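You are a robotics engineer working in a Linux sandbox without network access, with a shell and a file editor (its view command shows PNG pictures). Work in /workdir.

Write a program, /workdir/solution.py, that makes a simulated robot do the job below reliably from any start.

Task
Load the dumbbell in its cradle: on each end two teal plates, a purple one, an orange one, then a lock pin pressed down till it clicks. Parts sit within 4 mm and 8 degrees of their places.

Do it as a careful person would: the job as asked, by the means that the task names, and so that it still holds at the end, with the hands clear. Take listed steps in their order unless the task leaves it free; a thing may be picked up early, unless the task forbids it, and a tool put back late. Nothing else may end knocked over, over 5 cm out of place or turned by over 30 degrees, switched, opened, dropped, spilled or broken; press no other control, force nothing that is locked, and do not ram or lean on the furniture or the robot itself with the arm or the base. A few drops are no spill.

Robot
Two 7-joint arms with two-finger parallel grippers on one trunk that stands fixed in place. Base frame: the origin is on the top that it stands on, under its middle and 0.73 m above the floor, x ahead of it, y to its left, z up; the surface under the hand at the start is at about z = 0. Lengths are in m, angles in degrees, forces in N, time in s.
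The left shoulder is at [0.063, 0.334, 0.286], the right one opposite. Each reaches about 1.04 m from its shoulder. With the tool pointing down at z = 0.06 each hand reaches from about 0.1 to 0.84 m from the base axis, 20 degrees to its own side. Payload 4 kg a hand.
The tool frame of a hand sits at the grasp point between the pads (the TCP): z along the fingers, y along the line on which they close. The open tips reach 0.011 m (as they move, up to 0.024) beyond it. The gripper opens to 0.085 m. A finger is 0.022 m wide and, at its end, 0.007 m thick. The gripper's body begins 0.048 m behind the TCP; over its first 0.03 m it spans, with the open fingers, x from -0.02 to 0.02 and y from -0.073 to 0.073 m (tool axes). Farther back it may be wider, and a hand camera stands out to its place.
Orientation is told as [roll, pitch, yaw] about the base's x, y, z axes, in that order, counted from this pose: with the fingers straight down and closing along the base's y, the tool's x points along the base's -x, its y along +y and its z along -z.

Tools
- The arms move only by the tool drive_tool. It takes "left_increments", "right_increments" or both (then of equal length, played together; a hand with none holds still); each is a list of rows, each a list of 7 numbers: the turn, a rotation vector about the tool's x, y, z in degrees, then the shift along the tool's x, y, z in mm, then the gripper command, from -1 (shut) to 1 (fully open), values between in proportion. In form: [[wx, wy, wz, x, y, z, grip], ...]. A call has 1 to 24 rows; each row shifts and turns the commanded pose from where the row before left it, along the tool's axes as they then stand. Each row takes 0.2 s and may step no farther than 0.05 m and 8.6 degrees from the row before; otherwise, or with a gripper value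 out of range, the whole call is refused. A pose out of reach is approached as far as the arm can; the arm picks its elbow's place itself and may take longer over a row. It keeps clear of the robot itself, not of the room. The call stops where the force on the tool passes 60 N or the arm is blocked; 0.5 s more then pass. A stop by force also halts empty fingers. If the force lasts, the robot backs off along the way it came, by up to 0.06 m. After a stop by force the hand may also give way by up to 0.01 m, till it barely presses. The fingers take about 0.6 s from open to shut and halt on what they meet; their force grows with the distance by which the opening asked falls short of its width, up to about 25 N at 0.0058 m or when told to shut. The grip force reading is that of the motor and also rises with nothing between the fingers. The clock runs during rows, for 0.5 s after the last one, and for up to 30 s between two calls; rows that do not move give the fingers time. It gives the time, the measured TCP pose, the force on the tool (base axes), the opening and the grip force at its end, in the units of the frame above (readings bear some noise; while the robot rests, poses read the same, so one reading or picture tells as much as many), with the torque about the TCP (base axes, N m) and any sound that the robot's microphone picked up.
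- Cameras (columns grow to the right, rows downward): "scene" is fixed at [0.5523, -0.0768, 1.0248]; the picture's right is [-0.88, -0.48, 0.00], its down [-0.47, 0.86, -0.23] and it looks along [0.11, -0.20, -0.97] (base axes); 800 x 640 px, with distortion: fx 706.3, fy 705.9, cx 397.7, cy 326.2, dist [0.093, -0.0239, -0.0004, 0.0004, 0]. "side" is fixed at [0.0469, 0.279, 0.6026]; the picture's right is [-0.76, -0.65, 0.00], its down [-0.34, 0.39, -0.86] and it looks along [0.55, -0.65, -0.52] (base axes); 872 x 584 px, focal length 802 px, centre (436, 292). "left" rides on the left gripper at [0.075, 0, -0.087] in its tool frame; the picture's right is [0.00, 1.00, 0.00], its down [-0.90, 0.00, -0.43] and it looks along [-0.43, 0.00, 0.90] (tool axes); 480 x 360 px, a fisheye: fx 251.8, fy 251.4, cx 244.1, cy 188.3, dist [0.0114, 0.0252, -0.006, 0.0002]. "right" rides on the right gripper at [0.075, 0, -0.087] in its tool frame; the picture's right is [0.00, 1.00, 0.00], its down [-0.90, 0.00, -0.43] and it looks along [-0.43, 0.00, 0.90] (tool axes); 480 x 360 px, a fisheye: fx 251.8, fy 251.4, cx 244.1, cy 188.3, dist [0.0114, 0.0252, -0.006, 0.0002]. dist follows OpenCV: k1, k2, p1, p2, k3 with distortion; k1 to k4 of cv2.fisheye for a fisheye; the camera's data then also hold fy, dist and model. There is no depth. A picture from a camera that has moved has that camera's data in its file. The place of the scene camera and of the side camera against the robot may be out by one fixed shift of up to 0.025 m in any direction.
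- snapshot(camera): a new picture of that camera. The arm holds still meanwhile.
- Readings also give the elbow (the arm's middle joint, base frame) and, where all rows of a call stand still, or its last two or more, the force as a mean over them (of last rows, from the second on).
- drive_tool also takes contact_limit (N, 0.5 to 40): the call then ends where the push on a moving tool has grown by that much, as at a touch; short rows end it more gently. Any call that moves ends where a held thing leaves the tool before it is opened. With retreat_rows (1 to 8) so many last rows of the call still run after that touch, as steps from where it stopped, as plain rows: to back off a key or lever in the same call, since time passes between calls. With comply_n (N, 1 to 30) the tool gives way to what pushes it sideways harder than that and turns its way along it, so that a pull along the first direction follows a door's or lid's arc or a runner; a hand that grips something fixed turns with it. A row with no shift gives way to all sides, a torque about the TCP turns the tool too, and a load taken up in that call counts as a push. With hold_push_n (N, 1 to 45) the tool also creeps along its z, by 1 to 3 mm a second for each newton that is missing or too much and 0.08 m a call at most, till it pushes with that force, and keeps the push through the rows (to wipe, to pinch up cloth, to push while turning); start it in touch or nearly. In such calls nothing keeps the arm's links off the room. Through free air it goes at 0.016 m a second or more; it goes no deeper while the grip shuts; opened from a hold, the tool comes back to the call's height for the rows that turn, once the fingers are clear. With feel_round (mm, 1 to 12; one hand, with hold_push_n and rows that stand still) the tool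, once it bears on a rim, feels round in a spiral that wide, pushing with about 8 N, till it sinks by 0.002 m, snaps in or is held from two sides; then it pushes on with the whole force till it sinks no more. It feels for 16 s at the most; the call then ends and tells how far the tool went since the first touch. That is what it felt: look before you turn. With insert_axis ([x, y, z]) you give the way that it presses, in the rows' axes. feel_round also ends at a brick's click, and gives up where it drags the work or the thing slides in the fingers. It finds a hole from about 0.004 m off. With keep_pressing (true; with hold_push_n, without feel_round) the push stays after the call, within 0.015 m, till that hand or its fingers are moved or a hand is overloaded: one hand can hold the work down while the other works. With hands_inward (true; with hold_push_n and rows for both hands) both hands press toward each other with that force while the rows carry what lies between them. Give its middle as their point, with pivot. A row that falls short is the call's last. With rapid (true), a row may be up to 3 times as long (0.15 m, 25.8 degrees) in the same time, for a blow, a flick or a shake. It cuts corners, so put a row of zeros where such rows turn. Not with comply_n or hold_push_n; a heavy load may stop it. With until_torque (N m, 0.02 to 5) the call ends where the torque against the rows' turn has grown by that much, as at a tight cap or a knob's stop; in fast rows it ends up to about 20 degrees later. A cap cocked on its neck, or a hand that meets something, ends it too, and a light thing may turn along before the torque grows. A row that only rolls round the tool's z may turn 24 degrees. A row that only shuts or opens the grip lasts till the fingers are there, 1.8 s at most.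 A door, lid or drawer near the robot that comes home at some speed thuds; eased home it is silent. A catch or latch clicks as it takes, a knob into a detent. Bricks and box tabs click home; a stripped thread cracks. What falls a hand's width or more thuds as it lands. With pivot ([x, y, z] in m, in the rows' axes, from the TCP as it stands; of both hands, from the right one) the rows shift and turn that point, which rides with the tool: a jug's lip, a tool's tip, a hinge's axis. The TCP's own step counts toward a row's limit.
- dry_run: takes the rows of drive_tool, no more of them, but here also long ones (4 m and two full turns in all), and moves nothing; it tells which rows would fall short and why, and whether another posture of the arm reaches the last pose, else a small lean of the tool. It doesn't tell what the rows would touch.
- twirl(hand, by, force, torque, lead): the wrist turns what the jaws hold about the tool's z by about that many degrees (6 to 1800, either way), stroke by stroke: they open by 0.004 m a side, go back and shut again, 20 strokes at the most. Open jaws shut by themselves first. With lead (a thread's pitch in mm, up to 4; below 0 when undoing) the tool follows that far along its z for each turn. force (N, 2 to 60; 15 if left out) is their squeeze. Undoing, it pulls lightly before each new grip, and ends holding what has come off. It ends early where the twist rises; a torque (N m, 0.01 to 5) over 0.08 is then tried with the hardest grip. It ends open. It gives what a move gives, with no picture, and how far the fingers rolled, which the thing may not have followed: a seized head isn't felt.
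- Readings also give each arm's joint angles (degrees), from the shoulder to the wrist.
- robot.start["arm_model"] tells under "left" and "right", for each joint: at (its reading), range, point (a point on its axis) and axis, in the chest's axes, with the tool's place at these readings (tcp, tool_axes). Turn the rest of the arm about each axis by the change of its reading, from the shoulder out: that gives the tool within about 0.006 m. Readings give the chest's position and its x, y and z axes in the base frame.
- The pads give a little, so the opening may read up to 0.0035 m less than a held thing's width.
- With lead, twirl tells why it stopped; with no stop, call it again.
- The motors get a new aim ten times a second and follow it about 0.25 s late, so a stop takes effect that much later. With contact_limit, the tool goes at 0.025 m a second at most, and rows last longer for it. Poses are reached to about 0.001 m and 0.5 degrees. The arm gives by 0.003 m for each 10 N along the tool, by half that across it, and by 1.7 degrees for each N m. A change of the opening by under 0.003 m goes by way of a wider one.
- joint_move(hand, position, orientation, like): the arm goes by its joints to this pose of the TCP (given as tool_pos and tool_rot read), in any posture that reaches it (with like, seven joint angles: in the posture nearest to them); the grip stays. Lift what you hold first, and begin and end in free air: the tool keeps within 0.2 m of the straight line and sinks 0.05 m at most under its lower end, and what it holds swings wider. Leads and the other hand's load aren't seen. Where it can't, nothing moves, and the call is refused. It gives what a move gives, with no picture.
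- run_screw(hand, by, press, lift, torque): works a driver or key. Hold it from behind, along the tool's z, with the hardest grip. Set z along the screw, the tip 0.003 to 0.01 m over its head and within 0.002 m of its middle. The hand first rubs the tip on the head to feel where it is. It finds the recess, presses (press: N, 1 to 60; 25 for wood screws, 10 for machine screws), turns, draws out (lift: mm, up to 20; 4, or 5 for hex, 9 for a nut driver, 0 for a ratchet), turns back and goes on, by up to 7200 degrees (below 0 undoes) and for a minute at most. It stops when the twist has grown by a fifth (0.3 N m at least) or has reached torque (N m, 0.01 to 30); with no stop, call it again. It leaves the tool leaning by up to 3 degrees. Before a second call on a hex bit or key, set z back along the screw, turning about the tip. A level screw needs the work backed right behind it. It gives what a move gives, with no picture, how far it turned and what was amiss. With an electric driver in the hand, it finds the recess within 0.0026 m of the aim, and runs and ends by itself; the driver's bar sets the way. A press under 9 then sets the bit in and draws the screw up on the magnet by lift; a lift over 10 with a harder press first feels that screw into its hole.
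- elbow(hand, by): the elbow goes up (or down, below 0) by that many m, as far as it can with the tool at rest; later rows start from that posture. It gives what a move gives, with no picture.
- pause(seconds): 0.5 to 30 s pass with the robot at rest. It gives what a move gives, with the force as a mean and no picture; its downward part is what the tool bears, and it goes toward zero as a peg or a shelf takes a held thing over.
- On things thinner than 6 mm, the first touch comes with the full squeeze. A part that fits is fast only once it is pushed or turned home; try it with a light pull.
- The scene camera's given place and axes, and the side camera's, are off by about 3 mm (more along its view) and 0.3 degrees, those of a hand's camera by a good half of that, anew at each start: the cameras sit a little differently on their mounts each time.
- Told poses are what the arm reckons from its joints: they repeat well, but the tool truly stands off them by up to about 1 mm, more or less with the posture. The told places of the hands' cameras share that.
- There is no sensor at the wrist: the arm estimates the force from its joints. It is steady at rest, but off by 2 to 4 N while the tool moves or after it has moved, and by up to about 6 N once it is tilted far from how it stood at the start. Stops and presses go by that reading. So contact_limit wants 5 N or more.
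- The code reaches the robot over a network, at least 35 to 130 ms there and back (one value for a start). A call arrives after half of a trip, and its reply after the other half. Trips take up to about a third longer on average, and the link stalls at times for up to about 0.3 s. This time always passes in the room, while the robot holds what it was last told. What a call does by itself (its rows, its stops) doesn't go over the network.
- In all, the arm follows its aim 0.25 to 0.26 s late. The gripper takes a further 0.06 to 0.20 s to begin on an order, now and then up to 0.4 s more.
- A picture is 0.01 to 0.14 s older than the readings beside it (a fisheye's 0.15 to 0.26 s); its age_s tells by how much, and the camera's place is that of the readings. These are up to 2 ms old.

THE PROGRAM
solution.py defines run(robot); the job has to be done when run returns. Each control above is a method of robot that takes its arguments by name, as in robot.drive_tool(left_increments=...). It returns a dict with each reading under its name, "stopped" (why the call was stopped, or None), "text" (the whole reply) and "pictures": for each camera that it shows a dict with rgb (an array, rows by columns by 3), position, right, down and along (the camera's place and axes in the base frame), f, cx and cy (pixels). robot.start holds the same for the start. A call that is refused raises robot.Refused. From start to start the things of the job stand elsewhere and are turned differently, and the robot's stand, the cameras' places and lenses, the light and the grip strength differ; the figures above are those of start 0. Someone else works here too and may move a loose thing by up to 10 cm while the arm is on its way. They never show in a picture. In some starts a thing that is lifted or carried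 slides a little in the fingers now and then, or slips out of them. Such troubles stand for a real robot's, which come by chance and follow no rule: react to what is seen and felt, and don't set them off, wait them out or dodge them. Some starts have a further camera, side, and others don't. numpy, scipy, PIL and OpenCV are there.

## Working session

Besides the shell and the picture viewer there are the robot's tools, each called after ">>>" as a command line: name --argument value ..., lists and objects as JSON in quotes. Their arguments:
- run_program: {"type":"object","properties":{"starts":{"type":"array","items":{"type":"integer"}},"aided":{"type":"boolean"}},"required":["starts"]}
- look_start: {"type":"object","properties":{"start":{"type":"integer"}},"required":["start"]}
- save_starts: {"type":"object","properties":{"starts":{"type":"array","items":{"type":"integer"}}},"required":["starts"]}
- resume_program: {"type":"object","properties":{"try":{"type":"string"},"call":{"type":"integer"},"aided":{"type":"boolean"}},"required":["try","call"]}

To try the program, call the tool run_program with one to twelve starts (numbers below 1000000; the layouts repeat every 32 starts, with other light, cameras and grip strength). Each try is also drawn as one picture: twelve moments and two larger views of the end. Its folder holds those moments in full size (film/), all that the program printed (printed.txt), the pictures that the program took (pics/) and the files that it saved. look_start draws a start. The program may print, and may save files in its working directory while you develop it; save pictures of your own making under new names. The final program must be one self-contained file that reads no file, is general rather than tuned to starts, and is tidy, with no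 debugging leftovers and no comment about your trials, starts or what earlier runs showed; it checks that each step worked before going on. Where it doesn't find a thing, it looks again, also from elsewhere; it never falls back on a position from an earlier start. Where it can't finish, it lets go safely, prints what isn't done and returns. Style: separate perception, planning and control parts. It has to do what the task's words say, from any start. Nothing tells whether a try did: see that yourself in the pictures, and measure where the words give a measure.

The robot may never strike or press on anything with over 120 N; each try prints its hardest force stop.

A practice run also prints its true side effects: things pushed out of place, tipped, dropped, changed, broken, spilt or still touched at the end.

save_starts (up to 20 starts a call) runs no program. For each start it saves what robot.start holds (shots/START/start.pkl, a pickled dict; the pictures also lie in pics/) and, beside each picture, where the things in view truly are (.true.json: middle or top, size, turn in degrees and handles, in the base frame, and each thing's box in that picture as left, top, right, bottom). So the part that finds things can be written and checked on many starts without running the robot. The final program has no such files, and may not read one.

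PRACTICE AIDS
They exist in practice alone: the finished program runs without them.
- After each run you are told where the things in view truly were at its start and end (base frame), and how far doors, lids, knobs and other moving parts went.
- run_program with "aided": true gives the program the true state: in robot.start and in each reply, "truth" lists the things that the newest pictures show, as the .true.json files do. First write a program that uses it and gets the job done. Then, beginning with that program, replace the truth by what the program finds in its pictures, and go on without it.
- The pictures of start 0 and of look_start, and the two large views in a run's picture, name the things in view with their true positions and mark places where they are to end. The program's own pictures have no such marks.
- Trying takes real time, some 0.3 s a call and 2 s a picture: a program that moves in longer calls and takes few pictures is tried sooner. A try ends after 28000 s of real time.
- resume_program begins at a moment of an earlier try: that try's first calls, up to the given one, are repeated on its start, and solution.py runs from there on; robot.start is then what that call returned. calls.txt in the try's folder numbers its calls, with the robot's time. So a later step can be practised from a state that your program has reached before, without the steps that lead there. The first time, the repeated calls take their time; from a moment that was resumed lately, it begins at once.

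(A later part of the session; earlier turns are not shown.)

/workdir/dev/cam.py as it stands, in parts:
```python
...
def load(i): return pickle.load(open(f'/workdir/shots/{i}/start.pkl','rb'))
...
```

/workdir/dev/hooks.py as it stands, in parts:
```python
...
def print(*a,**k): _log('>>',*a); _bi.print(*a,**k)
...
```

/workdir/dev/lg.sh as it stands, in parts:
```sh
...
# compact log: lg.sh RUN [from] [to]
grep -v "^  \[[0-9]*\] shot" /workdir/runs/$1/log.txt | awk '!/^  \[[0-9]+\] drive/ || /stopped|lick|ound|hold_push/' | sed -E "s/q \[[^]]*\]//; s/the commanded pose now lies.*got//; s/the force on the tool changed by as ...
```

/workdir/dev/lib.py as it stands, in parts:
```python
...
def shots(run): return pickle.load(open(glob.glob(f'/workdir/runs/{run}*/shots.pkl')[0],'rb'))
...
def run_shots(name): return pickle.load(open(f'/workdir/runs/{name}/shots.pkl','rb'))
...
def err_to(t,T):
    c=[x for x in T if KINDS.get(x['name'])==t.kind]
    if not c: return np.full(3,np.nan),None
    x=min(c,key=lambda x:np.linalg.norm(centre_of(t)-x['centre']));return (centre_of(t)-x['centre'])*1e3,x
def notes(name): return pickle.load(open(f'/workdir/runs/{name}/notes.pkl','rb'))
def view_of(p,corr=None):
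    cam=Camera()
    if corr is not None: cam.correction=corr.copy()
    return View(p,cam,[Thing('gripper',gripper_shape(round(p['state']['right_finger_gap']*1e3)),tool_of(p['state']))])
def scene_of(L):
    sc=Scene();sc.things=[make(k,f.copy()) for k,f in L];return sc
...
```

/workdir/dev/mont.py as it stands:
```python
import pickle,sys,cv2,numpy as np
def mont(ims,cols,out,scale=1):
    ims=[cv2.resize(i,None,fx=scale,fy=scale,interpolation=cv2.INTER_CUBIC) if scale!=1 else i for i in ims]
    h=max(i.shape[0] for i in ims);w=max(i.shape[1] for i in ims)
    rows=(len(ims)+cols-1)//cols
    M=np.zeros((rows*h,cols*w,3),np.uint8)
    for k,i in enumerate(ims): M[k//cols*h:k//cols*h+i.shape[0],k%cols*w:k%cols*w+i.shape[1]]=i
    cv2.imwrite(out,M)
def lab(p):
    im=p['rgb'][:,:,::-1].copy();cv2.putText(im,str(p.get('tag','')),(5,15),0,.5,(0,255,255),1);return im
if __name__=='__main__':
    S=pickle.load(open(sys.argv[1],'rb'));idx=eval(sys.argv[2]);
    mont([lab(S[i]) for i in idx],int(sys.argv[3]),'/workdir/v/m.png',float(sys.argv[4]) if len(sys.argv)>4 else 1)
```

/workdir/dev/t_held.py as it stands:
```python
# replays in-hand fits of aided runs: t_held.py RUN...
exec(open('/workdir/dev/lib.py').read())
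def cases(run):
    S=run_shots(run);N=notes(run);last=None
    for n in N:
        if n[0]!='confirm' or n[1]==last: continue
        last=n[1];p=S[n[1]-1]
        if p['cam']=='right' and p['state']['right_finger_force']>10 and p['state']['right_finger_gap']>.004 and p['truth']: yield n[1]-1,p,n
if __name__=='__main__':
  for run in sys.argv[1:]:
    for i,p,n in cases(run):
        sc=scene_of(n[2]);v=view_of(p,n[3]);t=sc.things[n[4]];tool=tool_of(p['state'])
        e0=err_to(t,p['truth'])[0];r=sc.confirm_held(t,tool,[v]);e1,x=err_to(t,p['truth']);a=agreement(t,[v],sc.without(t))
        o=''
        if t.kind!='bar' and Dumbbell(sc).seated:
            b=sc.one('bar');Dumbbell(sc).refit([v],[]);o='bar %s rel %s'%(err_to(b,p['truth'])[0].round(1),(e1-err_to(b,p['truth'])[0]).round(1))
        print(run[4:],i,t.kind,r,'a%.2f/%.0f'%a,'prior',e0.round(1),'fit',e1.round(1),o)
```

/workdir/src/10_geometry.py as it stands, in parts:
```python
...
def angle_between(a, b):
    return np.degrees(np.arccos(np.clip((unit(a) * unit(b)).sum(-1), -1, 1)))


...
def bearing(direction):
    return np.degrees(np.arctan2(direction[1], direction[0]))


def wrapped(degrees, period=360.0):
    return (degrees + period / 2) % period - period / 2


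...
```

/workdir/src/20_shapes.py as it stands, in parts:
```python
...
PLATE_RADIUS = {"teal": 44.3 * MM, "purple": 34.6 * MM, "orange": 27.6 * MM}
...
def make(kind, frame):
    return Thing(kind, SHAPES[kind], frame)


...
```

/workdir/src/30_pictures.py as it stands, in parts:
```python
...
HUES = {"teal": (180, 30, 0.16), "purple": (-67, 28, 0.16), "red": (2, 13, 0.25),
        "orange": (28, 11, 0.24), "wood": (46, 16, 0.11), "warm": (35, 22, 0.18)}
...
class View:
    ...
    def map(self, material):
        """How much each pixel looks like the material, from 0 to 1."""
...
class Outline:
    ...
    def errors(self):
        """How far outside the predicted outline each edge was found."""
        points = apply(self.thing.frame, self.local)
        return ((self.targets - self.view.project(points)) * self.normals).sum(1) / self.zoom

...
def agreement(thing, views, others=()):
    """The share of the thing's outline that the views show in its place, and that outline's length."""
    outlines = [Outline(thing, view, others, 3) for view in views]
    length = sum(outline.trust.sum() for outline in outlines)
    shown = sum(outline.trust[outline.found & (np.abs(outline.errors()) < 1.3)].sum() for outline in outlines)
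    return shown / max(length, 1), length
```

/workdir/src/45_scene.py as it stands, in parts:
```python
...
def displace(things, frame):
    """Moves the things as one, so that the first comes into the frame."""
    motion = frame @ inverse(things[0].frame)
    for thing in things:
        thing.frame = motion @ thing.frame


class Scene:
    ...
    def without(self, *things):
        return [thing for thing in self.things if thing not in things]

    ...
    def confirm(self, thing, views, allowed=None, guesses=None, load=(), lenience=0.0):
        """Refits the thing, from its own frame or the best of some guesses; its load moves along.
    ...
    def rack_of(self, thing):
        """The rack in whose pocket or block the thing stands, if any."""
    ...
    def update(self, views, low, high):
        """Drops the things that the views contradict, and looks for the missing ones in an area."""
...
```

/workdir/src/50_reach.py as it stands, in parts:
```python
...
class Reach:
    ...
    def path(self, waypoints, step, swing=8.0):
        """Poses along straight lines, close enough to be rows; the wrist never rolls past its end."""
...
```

```bash
cd /workdir && sed -n '179,200p;237,262p;324,342p' runs/014_start17/log.txt | sed -E "s/q \[[^]]*\]//; s/the commanded pose now lies.*got//; s/the force on the tool changed by as much as was asked/CONTACT/; s/\(right hand\)//; s/    confirm/ c/; s/, /,/g" | cut -c1-560
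```

```text
STEP Transfer teal [301.2,-233.7,54.6] -> bar y266 l20|y270 l0 short 21 cost 0.0 cpu 20
  [128] drive 1  t 216.1 [618.9,-415.4,156.8] [0.0,0.3,-179.8] F [-0.2,-0.2,1.2] gap 28.4 0.1  
  [129] drive 14  t 219.5 [303.3,-195.5,155.8] [0.5,-20.2,-94.3] F [-1.1,-2.9,0.4] gap 26.7 0.1  
  [130] drive 4  t 220.8 [303.8,-195.9,155.7] [0.3,-20.1,-94.5] F [-1.1,-2.1,0.7] gap 26.7 0.1  
  [131] shot 26 right
 c teal True a1.00/101 moved [0.7,-0.4,0.0] 0.2deg err [0.9,-1.1,0.6] tilt 90
  [132] drive 15 {'contact_limit': 10} t 224.5 [302.7,-221.0,90.4] [-0.2,-19.9,-94.3] F [-1.5,0.2,2.2] gap 26.7 0.0  
    feel short -0.9
  [133] drive 1  t 225.7 [302.5,-220.9,90.5] [-0.2,-19.9,-94.3] F [-2.3,-0.1,2.1] gap 11.6 34.2  
  [134] drive 3  t 226.8 [303.7,-220.6,121.5] [0.0,-19.8,-94.4] F [-0.3,0.6,3.8] gap 11.3 33.5  
  [135] drive 2  t 227.8 [303.0,-220.6,165.5] [-0.2,-19.8,-94.4] F [-0.3,-1.3,-3.4] gap 11.3 33.4  
  [136] drive 12  t 230.7 [400.9,-416.3,164.7] [-0.1,-0.2,-90.2] F [-0.5,-0.6,-3.8] gap 11.3 34.1  
  [137] drive 5  t 232.3 [401.1,-415.7,111.0] [0.1,-0.2,-90.2] F [-0.7,-3.3,4.6] gap 11.3 34.0  
  [138] shot 27 right
 c teal True a0.84/79 moved [0.6,1.8,-18.3] 0.4deg err [-0.3,-9.1,9.7] tilt 91
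 c bar True a0.75/75 moved [0.5,-0.1,-0.0] 0.0deg err [-0.1,-0.9,0.0] tilt 0
  [139] drive 3  t 233.7 [400.2,-417.6,114.7] [0.2,0.2,-89.7] F [0.7,-1.1,-3.3] gap 11.3 34.0  
  [140] drive 16 {'contact_limit': 15} t 235.7 [418.5,-418.0,117.2] [0.3,0.2,-89.7] F [-1.9,-1.6,1.2] gap 0.0 28.1  stopped in row 8 : the held thing left the tool; the commanded pose is now the measured one 
    feel short 28.4
>> Setback: the teal plate slipped out of the fingers.
  [141] drive 1  t 236.7 [418.4,-418.1,117.1] [0.2,0.2,-89.7] F [-2.3,-1.7,1.2] gap 8.1 0.2  
  [142] drive 8  t 238.8 [418.1,-417.8,177.2] [0.3,0.2,-89.7] F [-1.4,-2.8,0.3] gap 8.1 0.1  
SURVEY missing [] cradle [540,-416,0]  | rack [750,-229,0]  | rack [346,-237,0]  | teal [600,-416,58]  | teal [479,-416,58]  | teal [835,-200,54]  | purple [750,-228,45]  | orange [792,-213,38]  | orange [257,-230,38]  | bar [540,-416,59] ax[1.0,-0.0,-0.0] | rest [538,-306,0]  | pin [436,-244,46] ax[0.0,0.0,-1.0] | pin [741,-378,9] ax[0.71,-0.7,0.0] | teal [403,-408,44]  | purple [351,-238,44]  cpu 27
STEP Transfer teal [402.6,-408.4,44.0] -> bar y266 l28|y270 l8 short 20 cost 5.0 cpu 27
  [165] drive 8  t 276.0 [450.8,-371.1,201.0] [-21.5,-18.9,-90.3] F [-4.0,0.1,-0.6] gap 20.9 0.1  
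  [166] drive 5  t 277.5 [450.0,-371.5,156.6] [-21.5,-18.9,-90.2] F [-3.4,-2.2,1.9] gap 20.9 0.1  
  [167] shot 34 right
 c teal True a0.95/98 moved [-0.2,-0.8,-0.0] 0.4deg err [0.4,-1.1,1.0] tilt 69
  [168] drive 15 {'contact_limit': 10} t 281.2 [424.6,-392.3,94.7] [-21.9,-18.5,-90.6] F [-1.1,0.8,1.2] gap 20.9 0.0  
    feel short 0.0
  [169] drive 1  t 282.2 [424.2,-392.3,94.8] [-22.2,-18.4,-90.5] F [-1.8,1.3,1.9] gap 11.6 33.8  
  [170] drive 3  t 283.3 [425.0,-392.3,125.3] [-21.8,-18.5,-90.6] F [-0.3,-1.1,-5.3] gap 11.6 34.0  
  [171] drive 3  t 284.5 [424.8,-392.5,188.7] [-22.0,-18.6,-90.6] F [-2.2,-1.4,-6.8] gap 11.6 33.2  
  [172] drive 4  t 286.0 [401.9,-408.5,188.9] [-0.1,-7.8,-90.2] F [-1.2,-0.6,-2.7] gap 11.6 33.4  
  [173] drive 6  t 287.8 [401.9,-408.3,128.7] [-0.1,-7.8,-90.2] F [0.2,-1.9,-3.6] gap 11.6 33.6  
  [174] shot 35 right
 c teal True a1.00/85 moved [0.4,0.9,-0.2] 0.4deg err [0.2,-0.3,0.2] tilt 90
 c bar True a0.77/92 moved [0.5,-0.2,0.0] 0.0deg err [0.1,-1.1,0.0] tilt 0
  [175] drive 4  t 289.4 [401.8,-409.4,116.8] [0.2,-7.3,-89.8] F [-2.3,-0.4,-4.4] gap 11.6 33.9  
  [176] drive 16 {'contact_limit': 15} t 293.1 [450.0,-409.0,116.5] [0.4,-7.6,-89.8] F [-1.2,-1.9,-4.6] gap 11.6 33.6  
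    feel short -0.9
  [177] drive 1  t 294.1 [450.0,-408.8,117.6] [0.5,-7.6,-90.4] F [-1.6,-1.1,0.3] gap 18.3 0.0  
  [178] drive 8  t 296.2 [448.9,-401.2,176.5] [0.5,-7.6,-90.4] F [0.0,0.7,-1.0] gap 18.3 0.0  
  [179] shot 36 right
 c bar True a0.72/105 moved [-0.3,0.1,-0.0] 0.0deg err [-0.2,-1.0,0.0] tilt 0
 c teal True a0.97/101 moved [0.3,-0.0,0.0] 0.5deg err [-0.2,-1.0,0.0] tilt 90
STEP Stroke teal [450.8,-416.0,58.0]  cpu 28
  [180] drive 12  t 299.4 [425.6,-401.0,175.8] [10.2,0.1,-179.9] F [-0.6,-1.2,0.2] gap 28.4 0.0  
STEP Transfer purple [351.3,-237.6,44.4] -> bar y265 l14|y270 l5 short 21 cost 0.0 cpu 30
  [220] drive 1  t 366.9 [630.2,-429.5,149.9] [-9.9,0.1,-179.8] F [-0.4,0.2,0.8] gap 28.4 0.0  
  [221] drive 12  t 369.8 [367.3,-258.9,150.0] [-9.9,10.0,-96.3] F [-0.5,-0.5,1.8] gap 25.2 0.0  
  [222] drive 4  t 371.2 [367.8,-258.1,149.8] [-10.1,10.2,-96.4] F [-0.2,-0.7,1.1] gap 25.2 0.1  
  [223] shot 44 right
 c purple True a1.00/83 moved [-0.2,0.1,-0.0] 0.1deg err [0.1,-0.5,-0.6] tilt 80
  [224] drive 15 {'contact_limit': 10} t 374.9 [357.4,-244.2,81.9] [-9.8,9.9,-95.8] F [0.3,-1.6,3.2] gap 25.2 0.1  
    feel short -0.4
  [225] drive 1  t 375.8 [357.0,-244.3,82.1] [-9.8,9.9,-95.9] F [-1.5,-0.6,3.9] gap 9.9 33.9  
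  [226] drive 3  t 376.9 [358.0,-244.9,112.6] [-9.5,9.9,-95.8] F [-2.0,-0.6,-5.3] gap 9.9 34.1  
  [227] drive 2  t 377.9 [356.9,-244.3,157.3] [-9.5,9.9,-95.8] F [-1.2,-1.3,-4.2] gap 9.9 33.7  
  [228] drive 10  t 380.5 [401.0,-410.3,161.9] [0.7,-4.8,-89.5] F [-10.4,4.1,11.8] gap 11.9 33.3  
  [229] drive 5  t 382.0 [400.2,-413.5,119.7] [1.6,-5.5,-90.4] F [-14.9,-1.9,23.8] gap 25.2 28.6  
>> Setback: the right arm fell short by 10 mm and 2 degrees.
  [230] drive 2  t 383.2 [403.7,-412.5,154.4] [0.0,-4.9,-90.0] F [-0.7,1.0,-1.1] gap 9.9 34.0  
>> Setback: the right arm fell short by 11 mm and 2 degrees.
  [231] drive 24 {'contact_limit': 10} t 384.9 [403.2,-412.4,136.5] [0.0,-4.9,-90.0] F [-1.4,-1.5,-0.5] gap 9.9 33.9  stopped in row 6 : CONTACT;  
    feel short 136.5
  [232] drive 1  t 386.1 [403.4,-412.6,136.7] [0.0,-4.9,-90.0] F [-0.8,-1.0,2.4] gap 16.8 0.8  
```

```bash
cd /workdir && f(){ sed -n "$2" runs/$1/log.txt | sed -E "s/q \[[^]]*\]//; s/the commanded pose now lies.*got//; s/the force on the tool changed by as much as was asked/CONTACT/; s/\(right hand\)//; s/    confirm/ c/; s/, /,/g" | cut -c1-${3:-200}; }; f 014_start3 '350,361p;386,397p;421,433p'; grep -n "STEP\|>>" runs/014_start14/log.txt | cut -c1-140 | sed -n 1,16p
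```

```text
STEP Stroke orange [428.5,-414.6,58.0]  cpu 28
  [240] drive 12  t 423.0 [405.0,-414.5,156.9] [0.0,-0.1,179.9] F [0.7,1.9,-0.6] gap 27.6 0.0  
  [241] drive 4  t 424.4 [404.6,-414.4,145.6] [0.0,-0.1,-180.0] F [-1.0,1.4,0.9] gap 27.6 0.1  
  [242] drive 15 {'contact_limit': 10} t 427.9 [404.2,-414.9,74.8] [0.0,-0.1,-180.0] F [-0.4,-0.3,-0.5] gap 27.6 0.2  
    feel short -1.1
  [243] drive 11 {'contact_limit': 18} t 430.7 [432.7,-414.4,75.6] [0.0,-0.4,180.0] F [-7.5,0.7,0.1] gap 27.6 0.0  
    feel short 2.3
  [244] drive 1  t 431.5 [430.2,-414.4,75.4] [0.0,-0.1,-180.0] F [-0.6,1.5,-2.0] gap 27.6 0.1  
  [245] drive 8  t 433.6 [430.5,-414.6,135.5] [0.0,-0.1,-180.0] F [-1.2,1.6,-1.1] gap 27.6 0.0  
  [246] shot 46 right
 c bar True a0.85/49 moved [-0.2,-0.1,0.0] 0.0deg err [-0.5,0.5,0.0] tilt 0
 c orange True a0.80/35 moved [-0.1,-0.0,0.0] 0.1deg err [-0.5,0.4,-0.0] tilt 90
STEP Stroke orange [650.8,-414.4,58.0]  cpu 29
  [263] drive 12  t 460.2 [674.7,-414.0,157.9] [0.2,-0.1,-179.6] F [-1.5,1.4,-0.7] gap 28.0 0.2  
  [264] drive 4  t 461.6 [674.9,-413.7,145.9] [0.2,-0.1,-179.6] F [0.3,1.7,-1.2] gap 28.0 0.0  
  [265] drive 15 {'contact_limit': 10} t 465.2 [674.8,-413.9,74.8] [0.2,-0.1,-179.6] F [-0.7,1.4,-0.6] gap 28.0 0.1  
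    feel short -1.1
  [266] drive 11 {'contact_limit': 18} t 467.9 [644.9,-414.6,74.9] [0.2,0.2,-179.7] F [7.8,1.6,-2.8] gap 28.0 0.1  
    feel short 1.9
  [267] drive 1  t 468.7 [647.9,-414.4,75.5] [0.2,-0.1,-179.6] F [-1.8,1.2,-0.8] gap 28.0 0.0  
  [268] drive 8  t 470.8 [647.5,-414.3,135.3] [0.2,-0.1,-179.6] F [-1.0,0.8,-3.2] gap 28.0 0.0  
  [269] shot 50 right
 c bar True a0.82/53 moved [-0.1,-0.0,0.0] 0.0deg err [-0.2,0.4,0.0] tilt 0
 c orange True a1.00/33 moved [0.6,-0.0,0.0] 0.1deg err [0.4,0.5,0.0] tilt 90
STEP Stroke pin [432.9,-414.7,84.6]  cpu 30
  [285] drive 2  t 496.8 [428.9,-414.4,195.7] [-0.1,0.1,179.8] F [-1.6,1.2,-3.2] gap 24.8 0.1  
  [286] drive 1  t 498.1 [428.4,-414.7,195.2] [-0.1,0.1,-179.7] F [-1.2,1.2,-1.9] gap 0.0 35.0  
  [287] drive 4  t 499.4 [428.4,-414.7,195.2] [-0.1,0.1,-179.7] F [-0.6,1.6,-1.8] gap 0.0 35.5  
  [288] drive 15 {'contact_limit': 10} t 503.0 [428.3,-415.0,124.7] [-0.1,0.1,-179.6] F [-0.1,2.8,-0.5] gap 0.0 35.4  
    feel short -0.1
  [289] drive 10 {'contact_limit': 35} t 505.5 [429.1,-415.2,107.9] [0.2,0.2,-179.7] F [-5.1,1.2,25.5] gap 0.0 33.2  heard: snap {'heard': 'snap'}
    feel short 10.7
  [290] drive 1  t 506.3 [428.9,-415.2,108.0] [0.1,0.2,-179.7] F [-1.4,0.9,14.3] gap 0.0 33.4  
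  [291] drive 7  t 508.2 [428.2,-414.6,161.9] [-0.1,0.1,-179.7] F [-1.4,2.0,-3.0] gap 0.0 35.1  
  [292] shot 54 right
 c bar True a0.97/14 moved [0.5,-0.0,-0.0] 0.0deg err [-0.1,0.4,0.0] tilt 0
 c pin True a0.93/30 moved [0.0,-0.0,-0.2] 0.1deg err [-0.6,0.3,-0.2] tilt 0
39:STEP Transfer bar [419.1, -344.8, 20.4] -> cradle y210 l5|y180 l11 short 0 cost 1.0 cpu 16
80:STEP Transfer bar [539.8, -416.5, 66.6] -> cradle y180 l30|y180 l57 short 0 cost 0.0 cpu 17
109:STEP Transfer bar [539.7, -415.8, 66.5] -> cradle y180 l30|y180 l59 short 4 cost 0.0 cpu 18
138:STEP Transfer teal [361.3, -215.5, 54.9] -> bar y270 l10|y270 l0 short 19 cost 0.0 cpu 19
161:STEP Stroke teal [460.6, -416.5, 58.0]  cpu 20
173:STEP Transfer teal [677.9, -219.9, 54.2] -> bar y264 l1|y270 l0 short 19 cost 0.0 cpu 20
197:STEP Stroke teal [621.7, -416.3, 58.0]  cpu 21
209:STEP Transfer teal [271.3, -214.8, 54.8] -> bar y270 l20|y270 l0 short 21 cost 0.0 cpu 21
233:STEP Stroke teal [445.2, -416.4, 58.0]  cpu 21
245:STEP Transfer teal [811.7, -235.1, 54.2] -> bar y264 l21|y270 l0 short 21 cost 2.5 cpu 22
251:>> Setback: the teal plate is not where it should be.
290:STEP Transfer teal [811.4, -235.4, 54.3] -> bar y264 l21|y270 l0 short 21 cost 2.5 cpu 25
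295:>> Setback: the teal plate is not where it should be.
334:STEP Transfer teal [811.8, -235.0, 54.3] -> bar y264 l21|y270 l0 short 21 cost 3.5 cpu 29
357:STEP Stroke teal [634.2, -416.4, 58.0]  cpu 29
369:STEP Transfer purple [316.0, -215.2, 44.9] -> bar y270 l10|y270 l0 short 22 cost 0.0 cpu 30
```

```bash
cd /workdir && export OMP_NUM_THREADS=1 OPENBLAS_NUM_THREADS=1 && sed -n '245,251p;290,295p;334,340p' runs/014_start14/log.txt | cut -c1-170; cat dev/v6.py; cat dev/v9.py
```

```text
STEP Transfer teal [811.7, -235.1, 54.2] -> bar y264 l21|y270 l0 short 21 cost 2.5 cpu 22
  [176] drive 1  t 315.7 [448.7, -415.8, 155.9] [0.1, 0.1, -179.9] F [-1.8, -0.8, -1.9] gap 28.4 0.1 q [28, 32, 59, 110, -32, 56, 46] 
  [177] drive 14  t 319.2 [795.0, -270.4, 154.8] [4.9, 20.0, -94.9] F [0.7, 0.0, -1.0] gap 40.5 0.1 q [1, 67, 24, 25, -42, 86, 94] 
  [178] drive 4  t 320.6 [794.8, -270.0, 155.2] [5.1, 20.1, -94.8] F [0.3, -0.7, -1.2] gap 40.5 0.0 q [1, 67, 24, 26, -42, 86, 94] 
  [179] shot 35 right
    confirm teal False a0.70/99 moved [0.0, 0.0, 0.0] 0.0deg err [-0.3, -1.1, 0.2] tilt 90
>> Setback: the teal plate is not where it should be.
STEP Transfer teal [811.4, -235.4, 54.3] -> bar y264 l21|y270 l0 short 21 cost 2.5 cpu 25
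  [204] drive 11  t 358.8 [794.5, -270.6, 201.2] [6.1, 19.7, -94.3] F [-0.5, 0.5, 0.1] gap 40.5 0.1 q [0, 65, 24, 20, -42, 91, 91] 
  [205] drive 5  t 360.4 [794.7, -270.0, 156.8] [5.5, 20.0, -94.5] F [-0.5, -1.0, -1.4] gap 40.5 0.1 q [2, 66, 26, 27, -44, 86, 95] 
  [206] shot 42 right
    confirm teal False a0.75/99 moved [0.0, 0.0, 0.0] 0.0deg err [-0.6, -1.4, 0.3] tilt 90
>> Setback: the teal plate is not where it should be.
STEP Transfer teal [811.8, -235.0, 54.3] -> bar y264 l21|y270 l0 short 21 cost 3.5 cpu 29
  [231] drive 13  t 402.5 [794.4, -270.8, 200.9] [6.4, 19.9, -94.7] F [-0.1, 0.7, -1.8] gap 35.1 0.0 q [0, 64, 22, 22, -40, 89, 92] 
  [232] drive 5  t 404.0 [794.5, -271.2, 156.4] [5.5, 20.0, -94.9] F [0.2, -1.0, -1.2] gap 35.1 0.0 q [1, 66, 21, 28, -40, 84, 94] 
  [233] shot 49 right
    confirm teal True a0.53/116 moved [2.7, -1.3, -0.1] 3.9deg err [2.5, -2.3, 0.2] tilt 90
  [234] drive 15 {'contact_limit': 10} t 407.8 [803.1, -248.2, 89.8] [9.6, 19.6, -93.3] F [-0.1, -0.9, 2.1] gap 35.1 0.0 q [5, 66, 21, 40, -42, 70, 101] 
    feel short -0.2
# v6.py RUN shot:kinds ... : overlay of the scene as it stood at the first confirm after that shot
exec(open('/workdir/dev/lib.py').read())
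run=sys.argv[1];S=run_shots(run);N=notes(run);ims=[]
for a in sys.argv[2:]:
    i,kinds=a.split(':');i=int(i)
    n=[n for n in N if n[0]=='confirm' and n[1]==i+1]
    n=n[0] if n else [n for n in N if n[1]<=i+1][-1]
    sc=scene_of(n[2]);v=view_of(S[i],n[3])
    im=show(v,[t for t in sc.things if t.kind in kinds.split(',')],sc.things);cv2.putText(im,a,(5,20),0,.6,(0,0,255),2);ims.append(im)
while len(ims)%2: ims.append(ims[0]*0)
cv2.imwrite('/workdir/v/a.png',np.vstack([np.hstack(ims[i:i+2]) for i in range(0,len(ims),2)]))
# v9.py run:shot ... zoomed in-hand thing after the fit
import sys;A=sys.argv[1:];sys.argv=sys.argv[:1]
exec(open('/workdir/dev/t_held.py').read())
ims=[]
for a in A:
    run,i=a.split(':')
    for j,p,n in cases(run):
        if j!=int(i): continue
        sc=scene_of(n[2]);v=view_of(p,n[3]);t=sc.things[n[4]];sc.confirm_held(t,tool_of(p['state']),[v])
        s=5;raw=img(v,s);raw=(255*(raw/255.)**.7).astype(np.uint8);im=show(v,[t],sc.things,s,3,raw);c=v.project(t.position)
        x0=int((c[0]-40)*s);y0=int((c[1]-65)*s)
        ims.append(im[y0:y0+115*s,x0:x0+80*s])
cv2.imwrite('/workdir/v/a.png',np.hstack(ims))
```

```bash
cd /workdir && export OMP_NUM_THREADS=1 OPENBLAS_NUM_THREADS=1 && python3 dev/v6.py 014_start14 35:teal 49:teal
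```

```text
(no output)
```

View /workdir/v/a.png

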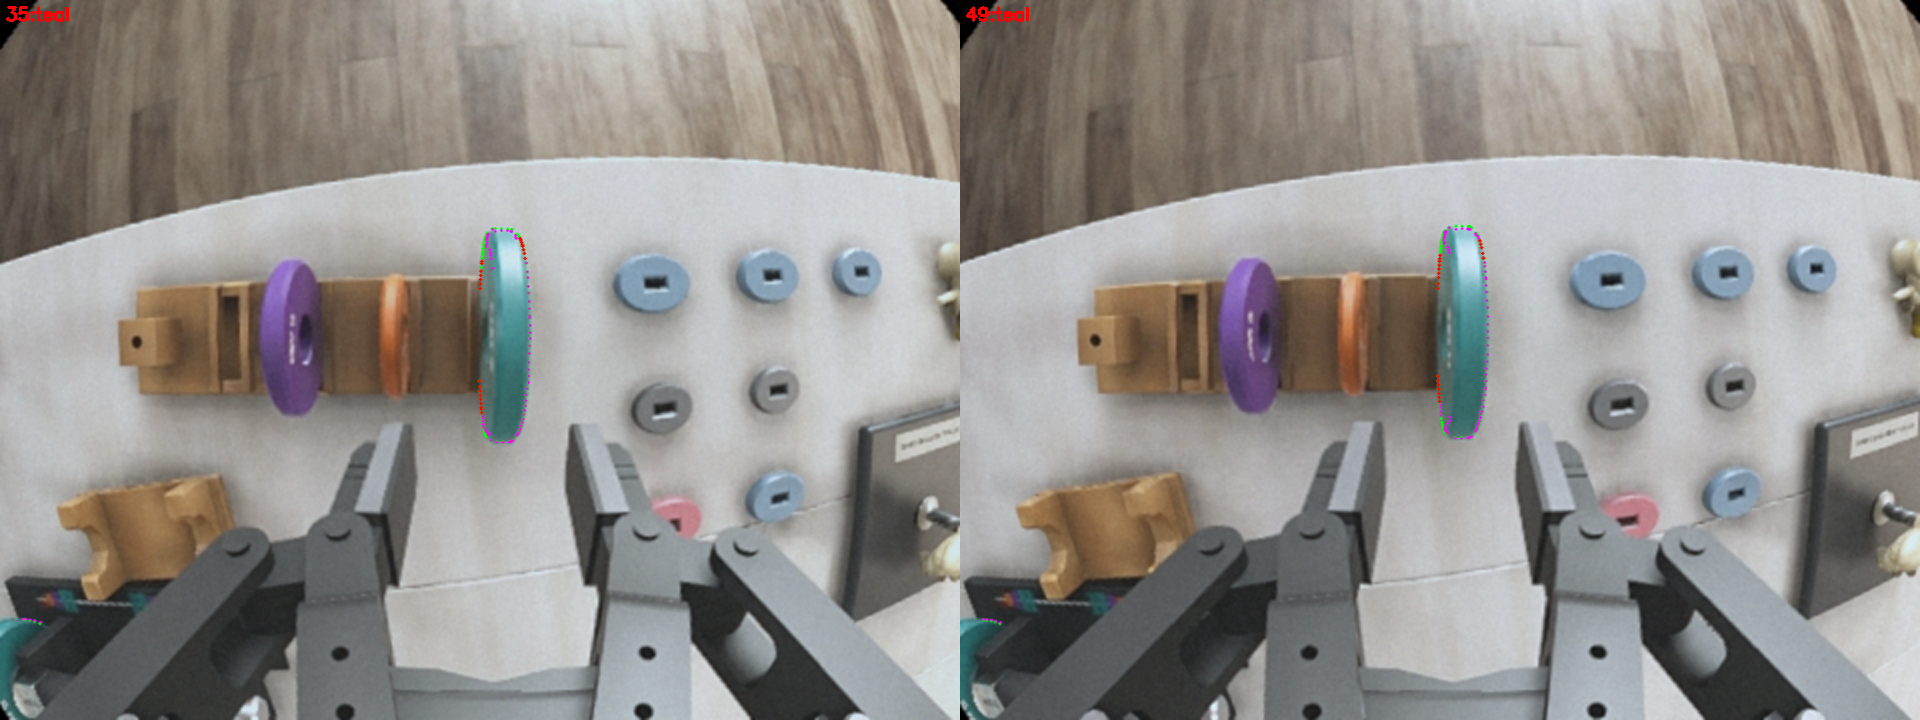

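```bash
cd /workdir && export OMP_NUM_THREADS=1 OPENBLAS_NUM_THREADS=1
cat > dev/t_hover.py <<'E'
# replay hover fits of racked plates: errors against the truth
exec(open('/workdir/dev/lib.py').read())
def one(run):
    S=run_shots(run);N=notes(run);out=[]
    for a,n in zip(N,N[1:]):
        if a[0]=='step' and n[0]=='confirm':
            sc=scene_of(n[2]);t=sc.things[n[4]];p=S[n[1]-1]
            if t.kind in PLATE_RADIUS and sc.rack_of(t) and p['truth']:
                row=[]
                for hue in VAR:
                    HUES.update(hue);u=make(t.kind,n[2][n[4]][1].copy());sc.things[n[4]]=u;v=view_of(p,n[3]);a0=agreement(u,[v],sc.without(u))[0]
                    ok=sc.confirm(u,[v]);e,x=err_to(u,p['truth'])
                    row.append((bool(ok),a0,agreement(u,[v],sc.without(u))[0],e@u.axis,abs(wrapped(bearing(u.axis)-x['turn']-90,180)) if 'turn' in x else 0,abs(angle_between(u.axis,Z)-90)-abs(90-x['tilt'])))
                out.append((run,n[1]-1,t.kind,row))
    return out
VAR=[{'teal':(180,30,.16),'purple':(-67,28,.16)},{'teal':(180,34,.11),'purple':(-67,30,.12)},{'teal':(180,38,.08),'purple':(-67,32,.09)}]
from multiprocessing import Pool
with Pool(2) as P: O=sum(P.map(one,[os.path.basename(r) for r in sorted(glob.glob('/workdir/runs/01[34]_*'))],1),[])
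for k in ('teal','purple'):
    A=np.array([o[3] for o in O if o[2]==k],float);print(k,len(A))
    for j in range(len(VAR)):
        a=A[:,j];print('  ok %.2f a0 %.2f/%.2f a %.2f/%.2f ex rms %.2f max %.2f yaw %.2f/%.2f tilt %.2f/%.2f'%(a[:,0].mean(),a[:,1].mean(),a[:,1].min(),a[:,2].mean(),a[:,2].min(),np.sqrt((a[:,3]**2).mean()),abs(a[:,3]).max(),a[:,4].mean(),a[:,4].max(),abs(a[:,5]).mean(),abs(a[:,5]).max()))
E
python3 - <<'E'
import pickle,numpy as np,collections
R=pickle.load(open('v/truth_scenes.pkl','rb'))
print(collections.Counter(tuple(np.round(f[:2,3],2)) for s in range(32) for k,f in R[s][0] if k=='cradle'))
S=pickle.load(open('runs/014_start3/shots.pkl','rb'));print(S[50]['truth'][1])
for i in range(50,58): print(i,[(t['name'][:5],np.round(np.array(t['centre'])*1e3,1).tolist()[::2],t['tilt']) for t in S[i]['truth'] if t['centre'][1]<-.4 and (t['name'][:5] in('small','mediu') and t['centre'][0]>.55 or 'bar' in t['name'])])
E
timeout 550 python3 dev/t_hover.py
```

```text
Counter({(np.float64(0.54), np.float64(-0.42)): 14, (np.float64(0.54), np.float64(-0.41)): 5, (np.float64(0.54), np.float64(-0.47)): 4, (np.float64(0.54), np.float64(-0.52)): 3, (np.float64(0.64), np.float64(-0.42)): 1, (np.float64(0.54), np.float64(-0.46)): 1, (np.float64(0.59), np.float64(-0.46)): 1, (np.float64(0.52), np.float64(-0.42)): 1, (np.float64(0.59), np.float64(-0.47)): 1, (np.float64(0.64), np.float64(-0.51)): 1})
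{'name': 'large weight plate', 'centre': [0.468, -0.415, 0.058], 'size': [0.088, 0.088, 0.012], 'yaw': -90.0, 'tilt': 90, 'foot_top_z': [-0.003, 0.119]}
50 [('dumbb', [539.0, 59.0], 0), ('mediu', [621.0, 58.0], 90), ('small', [630.0, 58.0], 90)]
51 [('dumbb', [539.0, 59.0], 0), ('mediu', [621.0, 58.0], 90), ('small', [630.0, 58.0], 90)]
52 [('dumbb', [539.0, 59.0], 0), ('mediu', [621.0, 58.0], 90), ('small', [630.0, 58.0], 90)]
53 [('dumbb', [539.0, 59.0], 0), ('mediu', [623.0, 58.0], 90), ('small', [632.0, 58.0], 90)]
54 [('dumbb', [539.0, 59.0], 0), ('mediu', [623.0, 58.0], 90), ('small', [632.0, 58.0], 90)]
55 [('dumbb', [539.0, 59.0], 0), ('mediu', [623.0, 58.0], 90), ('small', [632.0, 58.0], 90)]
56 [('dumbb', [539.0, 59.0], 0), ('mediu', [623.0, 58.0], 90), ('small', [632.0, 58.0], 90)]
57 [('dumbb', [539.0, 59.0], 0), ('mediu', [623.0, 58.0], 90), ('small', [632.0, 58.0], 90)]
teal 79
  ok 0.97 a0 0.90/0.26 a 0.94/0.53 ex rms 1.21 max 3.95 yaw 0.00/0.00 tilt 0.65/4.19
  ok 1.00 a0 0.95/0.29 a 0.99/0.80 ex rms 0.63 max 2.53 yaw 0.00/0.00 tilt 0.19/0.72
  ok 1.00 a0 0.95/0.20 a 1.00/0.80 ex rms 0.62 max 2.49 yaw 0.00/0.00 tilt 0.19/0.64
purple 38
  ok 1.00 a0 0.94/0.05 a 0.99/0.93 ex rms 0.60 max 1.66 yaw 0.00/0.00 tilt 0.30/0.81
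  ok 1.00 a0 0.94/0.04 a 1.00/0.95 ex rms 0.60 max 1.67 yaw 0.00/0.00 tilt 0.29/0.87
  ok 1.00 a0 0.94/0.02 a 1.00/0.96 ex rms 0.60 max 1.67 yaw 0.00/0.00 tilt 0.28/0.87
```

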